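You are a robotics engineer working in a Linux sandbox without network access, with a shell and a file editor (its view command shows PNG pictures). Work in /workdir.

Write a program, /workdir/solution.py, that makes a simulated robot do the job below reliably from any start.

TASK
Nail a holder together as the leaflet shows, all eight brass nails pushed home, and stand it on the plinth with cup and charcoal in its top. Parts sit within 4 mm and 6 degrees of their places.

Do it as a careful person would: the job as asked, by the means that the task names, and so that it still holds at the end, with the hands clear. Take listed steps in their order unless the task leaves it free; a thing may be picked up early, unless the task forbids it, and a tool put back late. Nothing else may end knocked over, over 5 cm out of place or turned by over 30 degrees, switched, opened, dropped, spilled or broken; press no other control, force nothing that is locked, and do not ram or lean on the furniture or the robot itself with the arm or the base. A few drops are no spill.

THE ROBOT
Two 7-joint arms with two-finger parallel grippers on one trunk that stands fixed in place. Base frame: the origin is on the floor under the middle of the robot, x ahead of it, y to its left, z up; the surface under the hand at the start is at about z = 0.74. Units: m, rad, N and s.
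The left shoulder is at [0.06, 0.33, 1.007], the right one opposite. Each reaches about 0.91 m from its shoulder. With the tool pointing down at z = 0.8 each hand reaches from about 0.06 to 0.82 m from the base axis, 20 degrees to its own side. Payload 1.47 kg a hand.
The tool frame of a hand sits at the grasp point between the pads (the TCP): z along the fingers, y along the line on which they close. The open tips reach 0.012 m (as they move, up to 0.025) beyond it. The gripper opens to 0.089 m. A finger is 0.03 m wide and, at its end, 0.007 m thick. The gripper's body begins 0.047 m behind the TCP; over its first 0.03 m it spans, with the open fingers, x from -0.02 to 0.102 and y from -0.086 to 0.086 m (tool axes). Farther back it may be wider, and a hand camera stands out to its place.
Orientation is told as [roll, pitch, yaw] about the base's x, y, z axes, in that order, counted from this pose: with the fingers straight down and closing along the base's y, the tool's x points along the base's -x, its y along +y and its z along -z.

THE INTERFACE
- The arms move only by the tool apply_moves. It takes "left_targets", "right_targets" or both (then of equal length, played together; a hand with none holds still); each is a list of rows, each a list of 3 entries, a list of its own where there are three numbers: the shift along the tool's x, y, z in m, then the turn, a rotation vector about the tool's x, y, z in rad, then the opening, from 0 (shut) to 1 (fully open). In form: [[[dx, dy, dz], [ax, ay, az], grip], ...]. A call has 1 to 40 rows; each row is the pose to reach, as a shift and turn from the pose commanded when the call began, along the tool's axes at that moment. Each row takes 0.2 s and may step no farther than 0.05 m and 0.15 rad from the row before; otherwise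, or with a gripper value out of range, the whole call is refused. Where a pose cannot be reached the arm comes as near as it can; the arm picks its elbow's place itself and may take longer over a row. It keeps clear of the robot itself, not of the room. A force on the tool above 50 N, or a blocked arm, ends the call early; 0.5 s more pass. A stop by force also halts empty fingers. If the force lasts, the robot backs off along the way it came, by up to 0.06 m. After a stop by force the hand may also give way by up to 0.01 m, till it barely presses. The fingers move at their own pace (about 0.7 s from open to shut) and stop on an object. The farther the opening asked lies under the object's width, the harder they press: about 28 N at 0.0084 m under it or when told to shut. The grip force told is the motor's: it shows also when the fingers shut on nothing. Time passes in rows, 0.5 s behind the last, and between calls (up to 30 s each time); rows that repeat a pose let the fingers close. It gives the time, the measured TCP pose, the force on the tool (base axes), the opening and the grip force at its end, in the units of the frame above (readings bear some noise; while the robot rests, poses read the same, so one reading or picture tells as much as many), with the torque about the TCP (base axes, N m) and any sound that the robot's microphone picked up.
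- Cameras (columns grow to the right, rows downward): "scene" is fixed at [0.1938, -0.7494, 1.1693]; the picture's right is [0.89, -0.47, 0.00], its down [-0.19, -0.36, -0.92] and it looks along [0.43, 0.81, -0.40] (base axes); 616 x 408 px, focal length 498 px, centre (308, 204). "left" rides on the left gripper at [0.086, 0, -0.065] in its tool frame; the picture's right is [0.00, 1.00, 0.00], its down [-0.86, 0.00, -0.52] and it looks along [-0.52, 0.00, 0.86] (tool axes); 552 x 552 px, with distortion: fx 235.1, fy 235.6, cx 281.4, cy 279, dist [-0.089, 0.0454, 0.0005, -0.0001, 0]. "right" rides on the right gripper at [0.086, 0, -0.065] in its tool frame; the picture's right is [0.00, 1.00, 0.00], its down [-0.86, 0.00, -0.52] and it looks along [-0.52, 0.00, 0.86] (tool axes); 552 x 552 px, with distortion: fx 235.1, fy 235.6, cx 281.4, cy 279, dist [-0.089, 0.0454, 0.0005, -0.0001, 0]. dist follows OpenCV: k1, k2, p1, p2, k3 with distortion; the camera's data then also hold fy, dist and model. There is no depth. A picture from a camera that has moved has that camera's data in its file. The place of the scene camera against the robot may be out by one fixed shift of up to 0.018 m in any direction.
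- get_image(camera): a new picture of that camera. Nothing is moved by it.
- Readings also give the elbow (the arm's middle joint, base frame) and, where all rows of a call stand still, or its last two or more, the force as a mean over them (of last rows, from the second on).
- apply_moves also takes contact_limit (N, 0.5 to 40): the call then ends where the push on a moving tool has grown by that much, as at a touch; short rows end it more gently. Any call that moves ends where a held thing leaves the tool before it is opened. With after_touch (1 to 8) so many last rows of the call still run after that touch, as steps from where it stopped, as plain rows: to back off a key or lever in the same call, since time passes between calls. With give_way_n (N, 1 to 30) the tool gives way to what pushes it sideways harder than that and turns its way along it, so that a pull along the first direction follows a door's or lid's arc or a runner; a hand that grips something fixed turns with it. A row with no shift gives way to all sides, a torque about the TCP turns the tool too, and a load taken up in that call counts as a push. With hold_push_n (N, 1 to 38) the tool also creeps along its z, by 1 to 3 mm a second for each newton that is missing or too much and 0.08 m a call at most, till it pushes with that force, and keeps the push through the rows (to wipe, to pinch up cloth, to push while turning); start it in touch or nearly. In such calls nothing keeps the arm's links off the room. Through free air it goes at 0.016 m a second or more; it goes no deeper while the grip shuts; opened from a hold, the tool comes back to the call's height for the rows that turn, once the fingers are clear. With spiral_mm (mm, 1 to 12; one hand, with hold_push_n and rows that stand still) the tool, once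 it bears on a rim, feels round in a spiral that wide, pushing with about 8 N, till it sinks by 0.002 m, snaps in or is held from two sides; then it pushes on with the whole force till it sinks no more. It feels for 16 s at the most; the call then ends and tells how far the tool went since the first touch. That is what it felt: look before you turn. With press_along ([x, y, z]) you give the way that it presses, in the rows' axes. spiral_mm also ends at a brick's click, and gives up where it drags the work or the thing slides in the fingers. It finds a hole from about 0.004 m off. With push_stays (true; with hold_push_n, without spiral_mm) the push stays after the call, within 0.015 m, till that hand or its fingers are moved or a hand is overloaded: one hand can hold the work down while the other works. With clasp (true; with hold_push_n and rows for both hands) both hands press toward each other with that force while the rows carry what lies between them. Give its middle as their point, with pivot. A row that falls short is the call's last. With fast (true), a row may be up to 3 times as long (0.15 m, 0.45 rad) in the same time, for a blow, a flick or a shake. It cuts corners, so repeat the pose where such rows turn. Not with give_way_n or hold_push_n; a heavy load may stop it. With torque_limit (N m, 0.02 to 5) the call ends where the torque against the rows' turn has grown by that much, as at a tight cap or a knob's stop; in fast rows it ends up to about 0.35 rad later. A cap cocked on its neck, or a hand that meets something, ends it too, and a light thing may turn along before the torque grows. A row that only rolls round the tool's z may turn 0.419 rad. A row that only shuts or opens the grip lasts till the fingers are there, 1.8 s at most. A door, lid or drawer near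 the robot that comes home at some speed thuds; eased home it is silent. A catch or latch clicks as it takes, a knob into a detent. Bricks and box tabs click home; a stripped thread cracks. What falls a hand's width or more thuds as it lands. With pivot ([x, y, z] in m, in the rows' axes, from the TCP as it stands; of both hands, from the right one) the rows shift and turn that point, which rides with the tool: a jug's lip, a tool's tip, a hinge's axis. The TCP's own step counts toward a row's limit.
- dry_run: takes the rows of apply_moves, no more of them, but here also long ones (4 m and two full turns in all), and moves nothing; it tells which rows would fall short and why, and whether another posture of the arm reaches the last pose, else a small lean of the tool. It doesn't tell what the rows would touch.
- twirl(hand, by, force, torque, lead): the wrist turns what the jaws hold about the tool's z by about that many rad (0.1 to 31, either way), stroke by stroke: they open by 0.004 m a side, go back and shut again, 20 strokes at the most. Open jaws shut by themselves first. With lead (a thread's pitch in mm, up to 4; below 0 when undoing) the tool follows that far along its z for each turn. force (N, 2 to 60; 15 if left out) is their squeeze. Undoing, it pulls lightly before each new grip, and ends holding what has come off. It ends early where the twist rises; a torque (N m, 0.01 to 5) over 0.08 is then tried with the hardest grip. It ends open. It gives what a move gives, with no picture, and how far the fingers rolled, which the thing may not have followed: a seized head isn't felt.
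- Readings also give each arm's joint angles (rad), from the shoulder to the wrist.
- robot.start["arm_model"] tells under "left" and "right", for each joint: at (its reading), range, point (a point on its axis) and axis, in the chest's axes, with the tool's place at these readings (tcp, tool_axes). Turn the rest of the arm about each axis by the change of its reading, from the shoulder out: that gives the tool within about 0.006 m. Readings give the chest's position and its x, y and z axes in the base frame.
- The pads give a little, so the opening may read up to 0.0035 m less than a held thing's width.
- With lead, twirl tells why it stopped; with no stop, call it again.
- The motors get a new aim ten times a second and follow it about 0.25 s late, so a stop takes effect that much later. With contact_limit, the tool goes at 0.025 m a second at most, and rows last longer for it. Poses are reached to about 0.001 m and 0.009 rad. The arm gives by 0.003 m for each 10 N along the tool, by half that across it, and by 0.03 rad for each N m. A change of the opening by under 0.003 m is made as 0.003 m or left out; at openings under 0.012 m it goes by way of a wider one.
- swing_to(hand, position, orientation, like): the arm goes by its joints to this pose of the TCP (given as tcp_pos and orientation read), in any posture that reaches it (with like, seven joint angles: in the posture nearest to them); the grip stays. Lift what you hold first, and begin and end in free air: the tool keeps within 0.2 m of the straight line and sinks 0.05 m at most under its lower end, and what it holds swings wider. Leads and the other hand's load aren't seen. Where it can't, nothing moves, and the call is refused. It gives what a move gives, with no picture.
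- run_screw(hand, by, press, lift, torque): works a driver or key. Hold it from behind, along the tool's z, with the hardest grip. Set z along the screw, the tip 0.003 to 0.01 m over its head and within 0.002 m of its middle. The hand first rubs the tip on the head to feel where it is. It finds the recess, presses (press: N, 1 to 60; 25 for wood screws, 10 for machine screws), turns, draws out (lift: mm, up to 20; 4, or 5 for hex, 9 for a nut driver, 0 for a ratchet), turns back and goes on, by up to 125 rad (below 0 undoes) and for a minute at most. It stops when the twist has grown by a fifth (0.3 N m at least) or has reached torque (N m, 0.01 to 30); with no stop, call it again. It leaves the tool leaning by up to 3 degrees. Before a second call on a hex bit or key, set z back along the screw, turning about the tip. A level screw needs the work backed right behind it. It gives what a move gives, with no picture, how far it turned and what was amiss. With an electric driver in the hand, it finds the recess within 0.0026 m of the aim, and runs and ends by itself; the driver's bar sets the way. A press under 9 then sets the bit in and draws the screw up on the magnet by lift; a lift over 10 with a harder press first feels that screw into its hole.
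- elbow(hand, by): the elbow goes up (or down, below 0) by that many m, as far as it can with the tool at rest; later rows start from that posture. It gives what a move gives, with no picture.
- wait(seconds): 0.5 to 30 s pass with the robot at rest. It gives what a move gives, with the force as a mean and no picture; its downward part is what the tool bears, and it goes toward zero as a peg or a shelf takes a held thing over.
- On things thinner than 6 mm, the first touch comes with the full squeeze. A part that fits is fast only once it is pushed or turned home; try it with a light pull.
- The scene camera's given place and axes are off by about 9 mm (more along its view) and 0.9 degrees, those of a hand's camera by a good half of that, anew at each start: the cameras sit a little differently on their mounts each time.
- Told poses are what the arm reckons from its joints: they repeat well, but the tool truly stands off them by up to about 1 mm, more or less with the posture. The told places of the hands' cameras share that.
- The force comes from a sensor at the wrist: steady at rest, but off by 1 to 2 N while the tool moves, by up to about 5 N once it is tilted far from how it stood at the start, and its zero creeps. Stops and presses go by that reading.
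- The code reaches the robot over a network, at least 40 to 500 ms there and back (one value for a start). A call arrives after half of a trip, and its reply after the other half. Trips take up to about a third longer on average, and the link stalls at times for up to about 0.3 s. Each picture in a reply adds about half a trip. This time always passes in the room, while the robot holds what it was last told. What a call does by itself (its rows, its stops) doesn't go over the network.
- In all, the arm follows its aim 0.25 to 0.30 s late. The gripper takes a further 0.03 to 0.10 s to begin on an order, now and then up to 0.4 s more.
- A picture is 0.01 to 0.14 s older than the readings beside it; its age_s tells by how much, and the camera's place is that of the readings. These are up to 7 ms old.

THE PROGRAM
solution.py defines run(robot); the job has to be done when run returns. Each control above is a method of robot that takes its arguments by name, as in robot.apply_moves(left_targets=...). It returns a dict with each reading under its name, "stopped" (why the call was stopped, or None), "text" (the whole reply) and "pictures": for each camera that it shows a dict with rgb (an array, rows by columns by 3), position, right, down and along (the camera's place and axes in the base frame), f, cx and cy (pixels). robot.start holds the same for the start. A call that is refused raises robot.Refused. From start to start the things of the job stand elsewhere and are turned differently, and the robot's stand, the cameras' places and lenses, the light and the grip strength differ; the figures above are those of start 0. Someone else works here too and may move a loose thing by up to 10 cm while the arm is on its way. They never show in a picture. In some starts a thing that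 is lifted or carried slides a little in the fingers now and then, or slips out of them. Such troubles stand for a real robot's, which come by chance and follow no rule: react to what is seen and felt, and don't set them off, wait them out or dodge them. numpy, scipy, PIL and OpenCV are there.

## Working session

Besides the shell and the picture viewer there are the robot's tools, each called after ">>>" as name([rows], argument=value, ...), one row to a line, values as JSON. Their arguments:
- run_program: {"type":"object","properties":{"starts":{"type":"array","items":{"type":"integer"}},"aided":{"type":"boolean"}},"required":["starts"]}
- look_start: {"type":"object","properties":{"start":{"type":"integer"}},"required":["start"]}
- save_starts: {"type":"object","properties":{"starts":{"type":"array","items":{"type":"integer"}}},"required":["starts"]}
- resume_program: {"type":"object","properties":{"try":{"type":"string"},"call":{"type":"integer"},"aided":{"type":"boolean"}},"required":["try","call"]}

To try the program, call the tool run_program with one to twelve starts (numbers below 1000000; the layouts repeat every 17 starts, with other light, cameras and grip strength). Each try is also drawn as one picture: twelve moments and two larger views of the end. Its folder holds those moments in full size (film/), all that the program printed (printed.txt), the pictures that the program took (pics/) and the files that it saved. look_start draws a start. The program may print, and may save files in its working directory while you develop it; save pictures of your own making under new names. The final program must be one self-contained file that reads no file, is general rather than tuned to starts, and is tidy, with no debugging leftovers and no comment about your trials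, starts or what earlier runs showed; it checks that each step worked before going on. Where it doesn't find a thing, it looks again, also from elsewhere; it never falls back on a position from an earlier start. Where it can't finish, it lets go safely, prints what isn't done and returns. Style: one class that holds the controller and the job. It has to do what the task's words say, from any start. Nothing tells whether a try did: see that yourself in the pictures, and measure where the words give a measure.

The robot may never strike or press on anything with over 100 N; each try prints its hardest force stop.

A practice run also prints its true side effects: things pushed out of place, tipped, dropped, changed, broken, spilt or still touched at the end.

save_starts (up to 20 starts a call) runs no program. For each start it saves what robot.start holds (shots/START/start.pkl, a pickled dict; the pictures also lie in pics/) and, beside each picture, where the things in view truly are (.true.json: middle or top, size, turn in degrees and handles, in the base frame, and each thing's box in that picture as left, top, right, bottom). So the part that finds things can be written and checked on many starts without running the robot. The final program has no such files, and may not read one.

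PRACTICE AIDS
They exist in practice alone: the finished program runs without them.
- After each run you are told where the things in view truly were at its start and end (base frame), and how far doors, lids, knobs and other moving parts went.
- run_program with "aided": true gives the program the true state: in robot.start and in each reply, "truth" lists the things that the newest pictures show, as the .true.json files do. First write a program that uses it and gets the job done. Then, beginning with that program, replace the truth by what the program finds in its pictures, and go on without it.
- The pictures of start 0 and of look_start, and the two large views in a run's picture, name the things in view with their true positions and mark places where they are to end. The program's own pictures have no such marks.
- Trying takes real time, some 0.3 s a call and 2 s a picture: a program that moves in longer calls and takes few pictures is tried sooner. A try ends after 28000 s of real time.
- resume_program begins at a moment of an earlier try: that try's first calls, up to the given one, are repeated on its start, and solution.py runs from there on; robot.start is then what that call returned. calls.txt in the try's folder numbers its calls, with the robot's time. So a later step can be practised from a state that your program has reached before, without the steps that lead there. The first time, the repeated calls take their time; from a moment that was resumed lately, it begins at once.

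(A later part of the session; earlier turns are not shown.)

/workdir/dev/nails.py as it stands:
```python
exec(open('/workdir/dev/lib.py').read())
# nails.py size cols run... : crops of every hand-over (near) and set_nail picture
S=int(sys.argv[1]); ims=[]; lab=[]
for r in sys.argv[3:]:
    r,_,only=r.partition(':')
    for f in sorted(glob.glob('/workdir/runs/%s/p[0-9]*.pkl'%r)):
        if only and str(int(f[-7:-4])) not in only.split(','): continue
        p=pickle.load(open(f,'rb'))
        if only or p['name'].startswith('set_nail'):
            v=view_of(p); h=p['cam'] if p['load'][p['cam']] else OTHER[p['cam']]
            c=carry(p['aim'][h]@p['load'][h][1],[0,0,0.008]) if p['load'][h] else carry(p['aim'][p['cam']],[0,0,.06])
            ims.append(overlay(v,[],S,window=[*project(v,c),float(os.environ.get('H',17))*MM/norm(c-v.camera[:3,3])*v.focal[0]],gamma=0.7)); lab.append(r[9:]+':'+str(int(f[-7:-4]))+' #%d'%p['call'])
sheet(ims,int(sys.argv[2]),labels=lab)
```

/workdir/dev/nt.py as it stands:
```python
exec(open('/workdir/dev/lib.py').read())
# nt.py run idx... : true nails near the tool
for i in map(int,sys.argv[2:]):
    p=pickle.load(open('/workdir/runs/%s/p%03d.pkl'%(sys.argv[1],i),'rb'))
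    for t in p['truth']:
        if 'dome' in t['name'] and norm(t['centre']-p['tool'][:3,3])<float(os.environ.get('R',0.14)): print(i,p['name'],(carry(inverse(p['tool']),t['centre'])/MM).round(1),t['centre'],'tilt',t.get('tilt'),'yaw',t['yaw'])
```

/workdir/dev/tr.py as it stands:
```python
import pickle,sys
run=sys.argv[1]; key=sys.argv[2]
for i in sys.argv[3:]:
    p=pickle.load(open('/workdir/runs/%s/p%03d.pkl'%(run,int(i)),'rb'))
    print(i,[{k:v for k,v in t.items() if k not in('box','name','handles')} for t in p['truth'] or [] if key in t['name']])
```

```bash
cd /workdir && dev/L 024_start18 456 494 150 | grep -v "swing\|refit\|STATE"; dev/L 024_start18 574 578 150; dev/L 024_start18 676 686 150 | grep -v "push?"; grep " pic " runs/024_start18/log.txt | awk '{n=substr($1,2)+0; if(n==470||n==484||n==574||n==796||n==1155||n==1069||n==1034)print}'
```

```text
#456 960s move l <[621.8 -8.4 865.8] [0.1 0.1 36.3]> e [-0.2 0.2 -0.1] F [0.2 -0.2 0.2] w 15.7 0
#457 965s move l <[622.1 -8.4 765.2] [0.1 0.2 36.3]> e [0.1 0.2 2.8] F [0.6 -0.3 0.5] w 15.7 0 stopped in row 12 (left hand): CONTACT
#458 966s move l <[622.1 -8.3 765.2] [0.1 0.2 36.3]> e [0.1 0.3 0] F [0.4 -0.3 0.1] w 4.6 25.7
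#459 970s move l <[621.6 -8.2 821.2] [0.1 0.2 36.3]> e [-0.4 0.4 0.3] F [0.5 -0.1 0] w 4.6 25.8
#460 972s move r <[420.1 -170.2 959.9] [-0.1 0 134.8]> e [0.1 -0.2 -0.1] F [0.8 0.6 -0.2] w 14 0.1
#462 976s move l <[621.9 -8 856.3] [0.1 0.2 36.3]> e [-0.1 0.6 0.4] F [0.2 -0.2 0] w 4.6 26.4
#468 987s pic 90 r hand_over<fetch
#469 989s move r <[418.2 -26 856.3] [-70.3 -6.9 -176.7]> e [0.3 -0 -0.2] F [0.7 0.1 -0.3] w 14 0.1
#470 989s pic 91 r hand_over<fetch
#471 991s move r <[424.2 -31 854.2] [-73.5 -6.6 -169.8]> e [-0.1 0.2 -0.6] F [0.5 -0.4 -0.4] w 14 0.1
#472 994s move r <[418.4 -3.8 846.1] [-73.5 -6.6 -169.8]> e [0 0.2 -0.5] F [0.4 -0.3 -0.3] w 14 0.1
#473 995s move r <[418.6 -3.8 846.1] [-73.5 -6.6 -169.9]> e [0.2 0.2 -0.5] F [0.4 -0.2 -0.1] w 0 22.7
#474 996s move r <[418.5 -3.8 846.1] [-73.5 -6.6 -169.9]> e [0.1 0.2 -0.5] F [0.3 0 -0.3] w 14 0.2
#474 996s TROUBLE the right hand missed the fallen nail 11 
#475 1001s move r <[436.3 -88.1 872.1] [-73.5 -6.6 -169.9]> e [-0.5 0.3 0.1] F [0.3 -0.4 -0.4] w 14 0
#478 1008s fetch fallen nail 11 left 0.0 g321 right 1.0 g22 left 0.4 g1
#481 1025s move r <[495.9 -33.5 885.9] [72.1 -18.8 17.7]> e [-0.1 0 -0.3] F [0.7 -0.1 -0.5] w 14 0.2
#482 1025s pic 92 r hand_over<fetch
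#483 1026s move r <[422.4 -26.9 852.9] [72.1 -18.9 17.7]> e [-0.1 -0 -0.4] F [0.6 -0.1 -0.4] w 14 0
#484 1026s pic 93 r hand_over<fetch
#485 1029s move r <[400.6 -24.5 843.6] [81.4 -24.3 -7.4]> e [-0.1 -0.6 -0.4] F [0.3 -0.1 -0.4] w 14 0.1
#486 1032s move r <[405.5 4.4 839.8] [81.4 -24.3 -7.3]> e [-0.6 0.1 -0.3] F [0.4 -0.7 -0.1] w 14 0.1
#487 1033s move r <[405.5 4.4 839.8] [81.4 -24.3 -7.3]> e [-0.6 0.1 -0.3] F [0.4 -1 0] w 0 23
#488 1034s move r <[405.5 4.4 839.8] [81.4 -24.3 -7.3]> e [-0.6 0.1 -0.3] F [0.4 -0.7 -0.1] w 14 0.1
#488 1034s TROUBLE the right hand missed the fallen nail 11 
#489 1038s move r <[390.9 -73.5 850.6] [81.4 -24.3 -7.4]> e [-0.3 -0 -0.3] F [0.3 -0.3 -0.4] w 14 0
#491 1044s fetch fallen nail 11 left 0.0 g321 right 1.0 g23 left 0.2 g0
#494 1058s wait l <[406.6 46.8 817.9] [66.8 41.4 173.6]> e [0 0 0] F [2.3 -4.4 1.8] w 0 23.1
#494 1058s TROUBLE the fallen nail 11 slipped out of the left hand 
#574 1214s pic 109 l take<fetch
#574 1214s refit fallen nail 12 0.9596 <[504.6 17.1 741.8] [-0 0 95.1]> by [3.2592 -0.4121 -0.2097] [-0.0139 -0.0363 1.2968] True
#575 1216s move l <[505.1 9.7 817] [-0.3 40.1 -85.2]> e [-0.2 0.5 -0.3] F [-1.5 0.5 1.2] w 13.6 0.1
#576 1220s move l <[505.2 8.4 776.2] [-0.3 40.1 -85.2]> e [-0.1 -0.8 2.4] F [-1.6 0.3 1.4] w 13.6 0 stopped in row 10 (left hand): CONTACT
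#577 1221s move l <[504.7 9.4 776.5] [-0.3 40.1 -85.2]> e [-0.6 0.2 0.3] F [-1.4 0.3 1.5] w 9.1 27.9
#578 1222s move l <[505.2 9.3 776.9] [-0.3 40 -85.2]> e [-0.1 0.1 0.7] F [-2.2 -0.6 1.9] w 13.6 0
#578 1222s TROUBLE the left hand missed the fallen nail 12 
#578 1222s === STATE 578 trouble
#676 1403s swing r <[519.6 -0.1 817.4] [-5.6 29.9 -81.7]> e [0.2 -0.2 0] F [0.4 -0.4 0] w 88.9 0 q [0.1 0.5 0.4 1.9 0.5 0.7 -1.6]
#677 1404s move r <[518 5.7 809.4] [-5.6 29.9 -81.7]> e [0.3 0.8 0.6] F [0.6 -0.4 -0.3] w 88.9 0.1
#678 1404s pic 147 r push<set_aside
#678 1404s refit fallen nail 13 0.9287 <[502 16 741.5] [0.1 -0 3.3]> by [-0.7506 -6.3043 -0.4825] [0.0534 -0.0085 1.4034] True
#679 1406s move r <[516.9 -1.3 808.2] [-5.7 30 -81.8]> e [-0.1 0.1 -0.1] F [0.3 -0.3 -0.2] w 0 20.1
#680 1408s move r <[518.1 -2 770.8] [-5.7 30 -81.8]> e [1.1 -0.6 5.5] F [0.9 -0.8 0] w 0 19.7 stopped in row 7 (right hand): CONTACT
#681 1409s move r <[517.9 -2 771.5] [-5.7 29.9 -81.8]> e [-0.2 0 -0.3] F [0.7 -0.4 -0.1] w 0 19.7
#682 1416s move r <[470.3 -29.2 772.5] [-5.6 30 -81.8]> e [0.6 0.2 0.7] F [0.2 -0.6 -0.3] w 0 19.9
#683 1418s move r <[470.2 -29.5 822.7] [-5.6 30 -81.8]> e [0.5 -0.1 0.9] F [0.6 -0.6 0.1] w 0 20.2
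#684 1420s swing r <[419.8 -300.3 959.8] [-0.2 0.1 -135.2]> e [-0.2 -0.3 -0.2] F [0.7 -0.7 -0.3] w 0 19.4 q [0 -0.4 0.1 2.4 0 1.1 -0.7]
#685 1422s swing l <[532.8 25.2 929.2] [11.2 4.2 -141.1]> e [0.1 -1 -0.4] F [1 -0.9 0.9] w 88.9 0.1 q [0.6 0.2 0 2 -0 0.8 1.3]
#686 1422s pic 148 l look<looks_at
#470 989s   . pic 91 r hand_over<fetch
#484 1026s   . pic 93 r hand_over<fetch
#574 1214s   . pic 109 l take<fetch
#796 1597s   . pic 185 r take<fetch
#1034 2067s   . pic 252 r take<fetch
#1069 2152s   . pic 264 r push<set_aside
#1155 2309s   . pic 291 r take<fetch
```

```bash
cd /workdir && H=25 python3 dev/nails.py 400 4 024_start18:91,93,109,147,185,252,264,291; python3 dev/nt.py 024_start18 89 91 93 109 147 185 252 264 291 | grep -v "0.8[23][0-9]\] tilt [34] "; python3 dev/tr.py 024_start18 dome 291
```

```text
89 take<fetch [ 17.7   7.5 123.2] [0.603, -0.014, 0.743] tilt 77 yaw -122.0
91 hand_over<fetch [ 8.2 -0.9 56.6] [0.421, 0.028, 0.837] tilt 97 yaw -67.0
93 hand_over<fetch [-9.7  1.1 61.9] [0.419, 0.034, 0.839] tilt 72 yaw -106.0
109 take<fetch [-108.4   17.1    5.1] [0.524, -0.069, 0.744] tilt 90 yaw -119.0
109 take<fetch [-39.   -0.1  56.8] [0.501, 0.016, 0.749] tilt 33 yaw 63.0
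147 push<set_aside [-97.3  -3.1  20.1] [0.524, -0.069, 0.744] tilt 90 yaw -119.0
147 push<set_aside [-18.9  -9.8  60.1] [0.501, 0.016, 0.749] tilt 33 yaw 62.0
185 take<fetch [ 80.1 -44.6  84.3] [0.524, -0.069, 0.744] tilt 90 yaw -119.0
185 take<fetch [ 2.9  1.9 79.2] [0.497, 0.017, 0.749] tilt 33 yaw 54.0
185 take<fetch [-48.7 -23.8  53.3] [0.534, 0.061, 0.775] tilt 176 yaw 88.0
252 take<fetch [38.6  5.2 56.2] [0.497, 0.017, 0.749] tilt 33 yaw 54.0
252 take<fetch [-11.  -33.2  64. ] [0.533, 0.062, 0.775] tilt 176 yaw 87.0
264 push<set_aside [23.1 12.6 54.9] [0.497, 0.017, 0.749] tilt 33 yaw 54.0
264 push<set_aside [-33.7 -14.   62.4] [0.533, 0.062, 0.775] tilt 176 yaw 87.0
291 take<fetch [-29.6  -2.6  75.2] [0.497, 0.018, 0.749] tilt 33 yaw 59.0
291 [{'centre': [0.533, 0.062, 0.828], 'size': [0.009, 0.009, 0.022], 'yaw': -71.0, 'tilt': 4, 'foot_top_z': [0.817, 0.839]}, {'centre': [0.633, 0.053, 0.834], 'size': [0.009, 0.009, 0.022], 'yaw': 13.0, 'tilt': 4, 'foot_top_z': [0.823, 0.845]}, {'centre': [0.497, 0.018, 0.749], 'size': [0.009, 0.009, 0.022], 'yaw': 59.0, 'tilt': 33, 'foot_top_z': [0.737, 0.761]}, {'centre': [0.533, 0.128, 0.828], 'size': [0.009, 0.009, 0.022], 'yaw': -30.0, 'tilt': 4, 'foot_top_z': [0.817, 0.839]}]
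```

View /workdir/tmp/m.png

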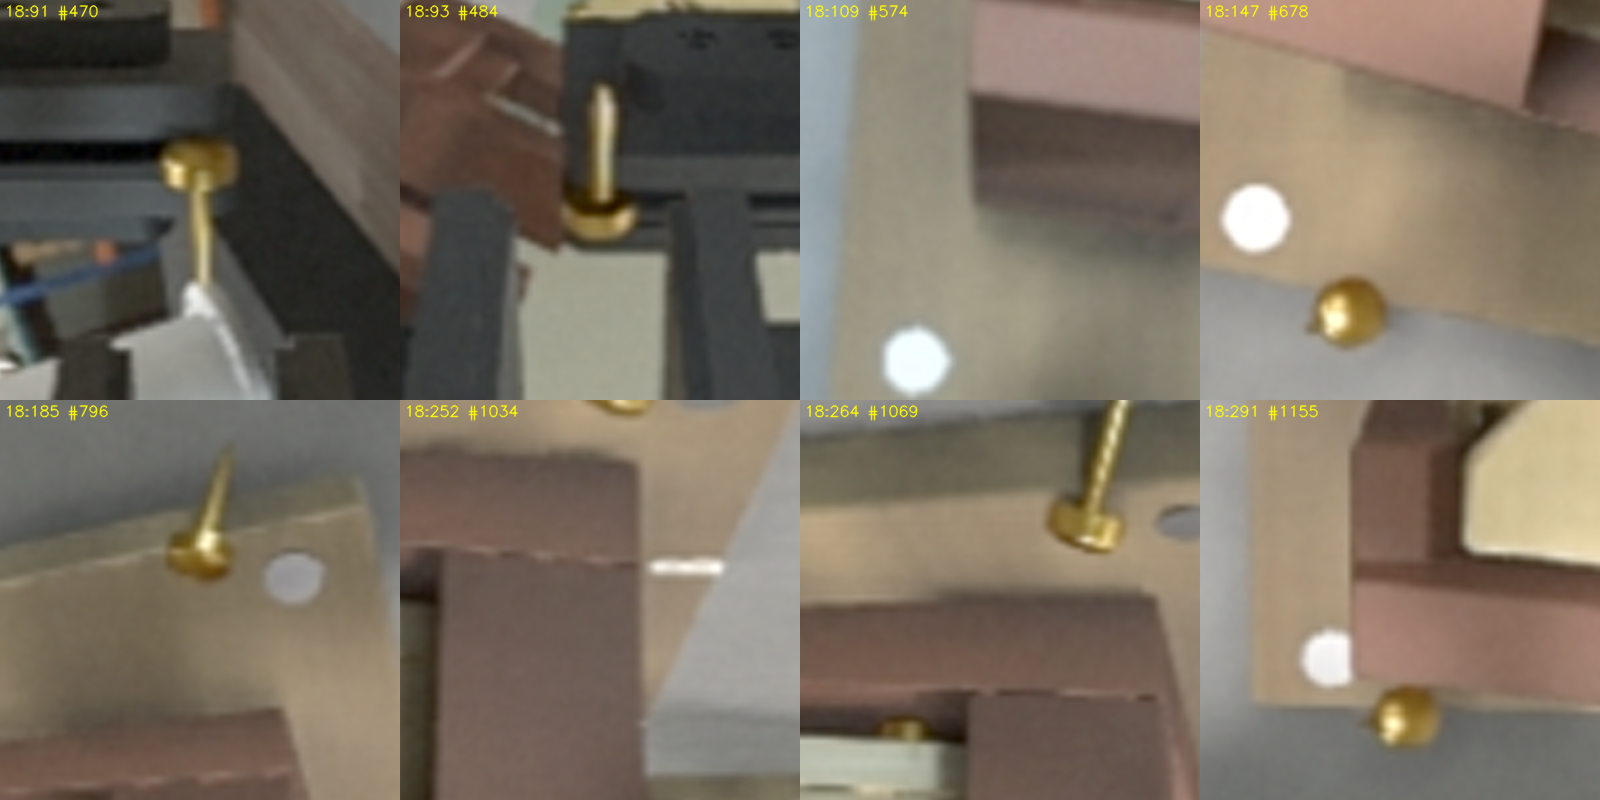

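```bash
cd /workdir && H=35 python3 dev/nails.py 400 4 024_start18:90,92,47,49; dev/L 024_start27 205 216 150 | grep -v "STATE"; dev/L 024_start30 590 660 150 | grep -v "swing\|STATE\|look<\|base"
```

```text
#205 492s swing l <[534.3 -27.9 933.7] [12.1 -18.2 -169.9]> e [-0.3 -0.8 -0.1] F [-0.1 -0.4 0.1] w 16 0 q [0.1 0.6 0.6 1.4 0 1.3 0.8]
#206 494s swing l <[380.2 -48 943.3] [40.3 -17.9 -174.8]> e [-0.1 -0.1 -1] F [0.5 -0.6 0.2] w 16 0 q [-0.9 0.7 1.6 2.4 -0.1 0.5 0.9]
#207 495s swing l <[364.8 -84.4 949.2] [44.8 -15.2 -179.9]> e [0.2 0 -0.3] F [0.4 -0.7 0.1] w 16 0 q [-0.8 0.8 1.6 2.4 -0.1 0.4 0.9]
#208 497s move l <[364.4 -84.6 914.1] [44.9 -15.2 180]> e [-0.2 -0.2 -0.4] F [0.4 -0.4 0] w 16 0
#209 497s pic 38 l hand_over<fetch
#210 500s move l <[431.5 -105.5 874.7] [44.8 -15.2 -179.9]> e [-0.1 -0.2 0.4] F [0.2 -0.7 0.2] w 16 0.2
#211 500s pic 39 l hand_over<fetch
#211 500s refit nail 8 0.9169 <[422.1 -139.1 842] [-159.2 42.8 104.5]> by [-0.4996 -0.7816 -2.0567] [0 0 -0] True
#212 502s move l <[431.2 -103.7 875.8] [44.8 -15.2 -179.9]> e [-0.1 0.5 -0.2] F [0.6 -0.5 0] w 16 0
#213 505s move l <[425.5 -124.2 856] [44.8 -15.2 -179.9]> e [-0.4 0.4 -0.1] F [0.6 -0.5 0.2] w 16 0
#214 506s move l <[426.6 -123 856.7] [44.8 -15.2 -179.8]> e [0.7 1.6 0.6] F [1.4 1.9 1.8] w 0 21.9
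#215 508s move l <[425.7 -124.6 856.2] [44.8 -15.2 -179.8]> e [-0.2 -0 0.1] F [0.7 -0.6 0.1] w 16 0.1
#215 508s TROUBLE the left hand missed the nail 8 
#216 512s move l <[403.8 -51.3 903.4] [44.8 -15.2 -179.8]> e [-0.8 -0.3 0.1] F [0.1 -0.7 0.4] w 16 0.2
#590 1186s move r <[565.1 6.1 969.6] [-5.8 -0.2 79.9]> e [0.2 -0.4 0.1] F [0.1 -1.8 0.6] w 22 0.1
#591 1187s move r <[565.1 6.1 969.7] [-5.8 -0.2 79.9]> e [0.2 -0.4 0.2] F [0.2 -1.7 0.6] w 88.7 0.1
#592 1187s pic 101 r place<persist
#592 1187s refit plinth 0.6857 <[614.5 -2.4 741.2] [0 -0 80.3]> by [-0.6448 -0.3776 1.1633] [0.0377 0.0183 0.001] 11
#592 1187s sits holder 0.7086 <[-1.2 -0.1 0.3] [-0.2 -0 0]>
#592 1187s === STEP hang the cup in the holder
#592 1187s fetch cup right 0.0 g14 right 0.6 g14
#595 1194s move r <[613.6 -116.9 826] [0.2 -0.1 90.1]> e [0 0.3 -0.4] F [0 -2 0.6] w 88.7 0.1
#596 1194s pic 102 r take<fetch
#596 1194s refit cup 0.6826 <[613.8 -115.6 739.4] [0 -0 0.4]> by [0.1909 1.6492 -1.1167] [0.0023 -0.0345 0.1276] 11
#597 1196s move r <[613.1 -115.3 825.3] [0.1 -0.1 90.2]> e [-0.6 0.3 0.1] F [0.2 -1.8 0.6] w 88.7 0.2
#598 1199s move r <[613.6 -115.2 785.2] [0.1 -0.1 90.1]> e [-0.1 0.4 -0] F [0.1 -1.9 0.5] w 88.7 0
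#599 1200s move r <[613.7 -115.2 785.5] [0.1 -0.1 90.1]> e [-0 0.4 0.3] F [0.2 -2 0.7] w 84.1 28
#600 1202s move r <[613.5 -115.6 818.9] [0 -0.2 90.1]> e [-0.2 -0 -21.3] F [-0.5 -1.9 0.8] w 70 0 stopped in row 2 (right hand): the held thing left t
#600 1202s TROUBLE the cup slipped out of the right hand 
#601 1203s move r <[613.6 -115.4 863.2] [0.1 -0.1 90.1]> e [-0.1 0.2 -0.7] F [-0.3 -1.8 0.4] w 69.7 0
#603 1208s move r <[419.9 -299.7 960.2] [0 -0.1 44.9]> e [-0.1 0.3 0.2] F [-0.2 -1.7 0.8] w 88.7 0.1
#608 1219s move r <[587.6 -39.4 928.5] [-7.2 9.7 171]> e [-0.4 -0.1 0.2] F [-0.1 -1.9 0.5] w 88.7 0.1
#610 1220s move r <[587.7 -39.6 953] [-7.2 9.7 171]> e [-0.3 -0.3 -0.3] F [-0.2 -1.8 0.5] w 88.7 0.1
#617 1227s found cup 0.7253 <[610 -122.8 739.4] [-0 -0 0.9]> [0 0.73 0.72 0.43 0.45 0.4 0.42 0 0.68 0.7 0.69 0.7 0.7 0.7 0.69 0.71 0.3 0.68 0.07 0.47 
#617 1227s fetch cup right 0.0 g14 right 0.6 g14
#619 1252s move r <[610.3 -123 825.6] [0 0.2 90.8]> e [0.3 -0.2 0.4] F [0 -1.3 0.6] w 88.7 0
#620 1252s pic 108 r take<fetch
#620 1252s refit cup 0.6926 <[609.5 -121.5 738.4] [0 -0 0.8]> by [-0.495 1.2926 -0.9774] [0.0101 0.0021 -0.0924] 11
#621 1253s move r <[609.2 -121.6 824] [0 0.2 90.8]> e [-0.3 -0.1 -0.3] F [-0.2 -1.6 0.5] w 88.7 0
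#622 1256s move r <[609.5 -121.6 784.3] [0 0.2 90.8]> e [0 -0.1 0] F [-0.2 -1.5 0.4] w 88.7 0
#623 1257s move r <[609.6 -121.6 784.7] [0 0.2 90.8]> e [0.1 -0.1 0.4] F [-0.6 -1.6 1.4] w 83.5 28
#624 1260s move r <[609.3 -121.2 824.3] [0 0.2 90.8]> e [-0.2 0.3 0] F [-0.3 -1.5 0] w 83.5 27.7
#625 1261s move r <[609.4 -121.2 864.1] [0 0.2 90.8]> e [-0.1 0.3 -0.2] F [-0.3 -1.7 -0.3] w 83.5 28.4
#628 1268s move r <[614.7 -2.8 975.1] [-0.1 0.1 169.9]> e [0.1 0 0.6] F [-0.4 -1.8 0.4] w 83.5 27.7
#629 1268s pic 109 r place<persist
#629 1268s refit cup 0.7258 <[612.6 -2.3 930.1] [1 -0.1 80]> by [-2.0818 -0.0141 -1.2836] [0.0205 -1.0736 -0.073] 9
#629 1268s refit holder 0.7012 <[614.6 -2.6 836.4] [-162.2 -89.9 -117.7]> by [0.1059 0.1682 -0.0698] [-0.0026 -0.0011 0.0878] 10
#630 1269s move r <[616.1 -3 968.7] [0 1.1 169.9]> e [0.2 -0.1 0.6] F [-0.3 -1.5 0] w 83.5 27.7
#631 1274s move r <[616 -2.6 909.1] [0 1 169.9]> e [0.1 0.3 8.5] F [-0.4 -2 0.5] w 83.5 27.7 stopped in row 11 (right hand): CONTACT
#632 1274s move r <[616.1 -2.6 909.1] [0 1.1 169.9]> e [0.2 0.3 0] F [-0.5 -2 0.4] w 83.5 27.8
#633 1275s move r <[616.1 -2.6 909.1] [0 1.1 169.9]> e [0.2 0.3 0] F [-0.4 -2 0.3] w 88.7 0
#634 1278s move r <[616 -2.9 958.9] [0 1.1 169.9]> e [0.1 -0 -0.2] F [-0.3 -1.6 0.2] w 88.7 0
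#635 1278s pic 110 r place<persist
#635 1278s refit holder 0.8087 <[615 -2.5 836.3] [-110.4 -89.9 -169.7]> by [0.3578 0.0893 -0.1172] [-0.0559 -0.024 -0.1914] 8
#635 1278s sits cup 0.714 <[-0.5 0 0.1] [1 0 -0.1]>
#635 1278s === STEP lay the charcoal in the cup
#635 1278s fetch charcoal right 0.4 g3 right 5.2 g3
#638 1286s move r <[759.9 -185.1 816.1] [-0.2 7.8 -172]> e [-0.4 0.5 1.1] F [-0.2 -1.5 0.3] w 88.7 0.1
#639 1286s pic 111 r take<fetch
#639 1286s refit charcoal 0.818 <[762.8 -184.9 747.2] [-0.1 0.1 9.9]> by [-0.86 0.256 -0.974] [-0.082 0.1245 1.9495] 17
#640 1288s move r <[759.7 -184.8 814.7] [-0.1 7.9 -169.9]> e [0.2 0.7 0.7] F [-0.3 -1.6 0.2] w 43.9 0.1
#641 1291s move r <[759.7 -184.9 774.3] [-0.1 7.9 -169.9]> e [0.2 0.6 0.3] F [-0.3 -1.6 0.4] w 43.9 0.1
#642 1292s move r <[759.2 -186.1 774.4] [-0.2 7.9 -169.9]> e [-0.3 -0.6 0.4] F [-0.2 -1.6 0.4] w 32.8 26.3
#643 1295s move r <[759.5 -185.6 814.1] [-0.1 7.9 -169.9]> e [-0 -0.1 0.1] F [-0.3 -1.7 0.2] w 32.8 26.8
#644 1296s move r <[750.6 -187.5 816.4] [-0.2 7.9 -169.9]> e [0.5 -0.1 -0.2] F [-0.2 -1.5 0.5] w 32.8 25.9
#647 1301s move r <[614.5 -7.2 954.3] [-0.9 8 -100.1]> e [-0.2 -0.4 -0] F [-0.3 -1.4 0.4] w 32.8 26.3
#648 1301s pic 112 r place<persist
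#648 1301s refit charcoal 0.9352 <[614.6 -4.8 925.7] [0.6 1.3 83.3]> by [-1.6229 0.1047 1.1362] [0.0836 -1.3465 -3.2865] 27
#648 1301s refit cup 0.8132 <[616.4 -4 861.8] [0.9 0 80.2]> by [1.5372 -1.0467 -1.3317] [-0.0192 -0.0347 0.3767] 8
#649 1304s move r <[616.9 -7.2 949.8] [-1.3 9.3 -103.1]> e [0.6 -0.1 0.5] F [0.1 -2 0.6] w 32.8 25.9
#650 1307s move r <[616.2 -7 902.9] [-1.3 9.3 -103.1]> e [-0.1 0.1 11.1] F [-0.3 -1.6 0.9] w 32.8 26.6 stopped in row 9 (right hand): CONTACT
#651 1308s move r <[616.1 -7 902.9] [-1.3 9.3 -103.1]> e [-0.2 0.1 0] F [-0.1 -1.7 0.4] w 32.8 26.1
#652 1309s move r <[616.1 -7 902.9] [-1.3 9.3 -103.1]> e [-0.2 0.1 0] F [-0.3 -1.5 0.3] w 34.7 0
#653 1312s move r <[615.7 -7.2 973.1] [-1.3 9.3 -103.1]> e [-0.6 -0.1 0.2] F [-0.2 -1.9 -0.2] w 34.7 0
#654 1318s move r <[615.8 -7 972.8] [-1.3 9.2 -103.2]> e [-0.5 0.1 -0.1] F [-0.1 -1.6 -0.4] w 42.8 0
#655 1318s pic 113 r place<persist
#655 1318s refit cup 0.5271 <[620.4 5.6 861.5] [0.9 0.1 78.4]> by [4.0893 9.5753 -0.261] [-0.0778 0.0599 -1.7928] 19
#655 1318s sits charcoal 0.206 <[0.4 0.1 -0.1] [-0 0 -0]>
#655 1318s refit charcoal 0.5695 <[623 15.1 879.5] [0.2 4.1 75]> by [2.416 9.1067 9.0971] [-4.0224 0.2143 -3.2928] 25
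#655 1318s TROUBLE the charcoal doesn't sit in its place 
#656 1321s fetch charcoal left 5.3 g0 left 4.9 g0
#658 1327s move l <[623.4 17 945.3] [4 -0.9 175.1]> e [-0.2 0.1 0.3] F [-0.1 -0.3 1.2] w 88.7 0
#659 1327s pic 114 l take<fetch
#659 1327s refit charcoal 0.4301 <[632.7 11.7 880.1] [4 -0.9 175.3]> by [9.7381 -3.3827 0.648] [-0.0323 -0.0588 0.3313] 25
#659 1327s TROUBLE the charcoal isn't where it was 
#660 1329s move l <[623.4 17 954.5] [4 -0.9 175.1]> e [-0.2 0.1 -0.5] F [0 -0.2 0.7] w 88.7 0.1
```

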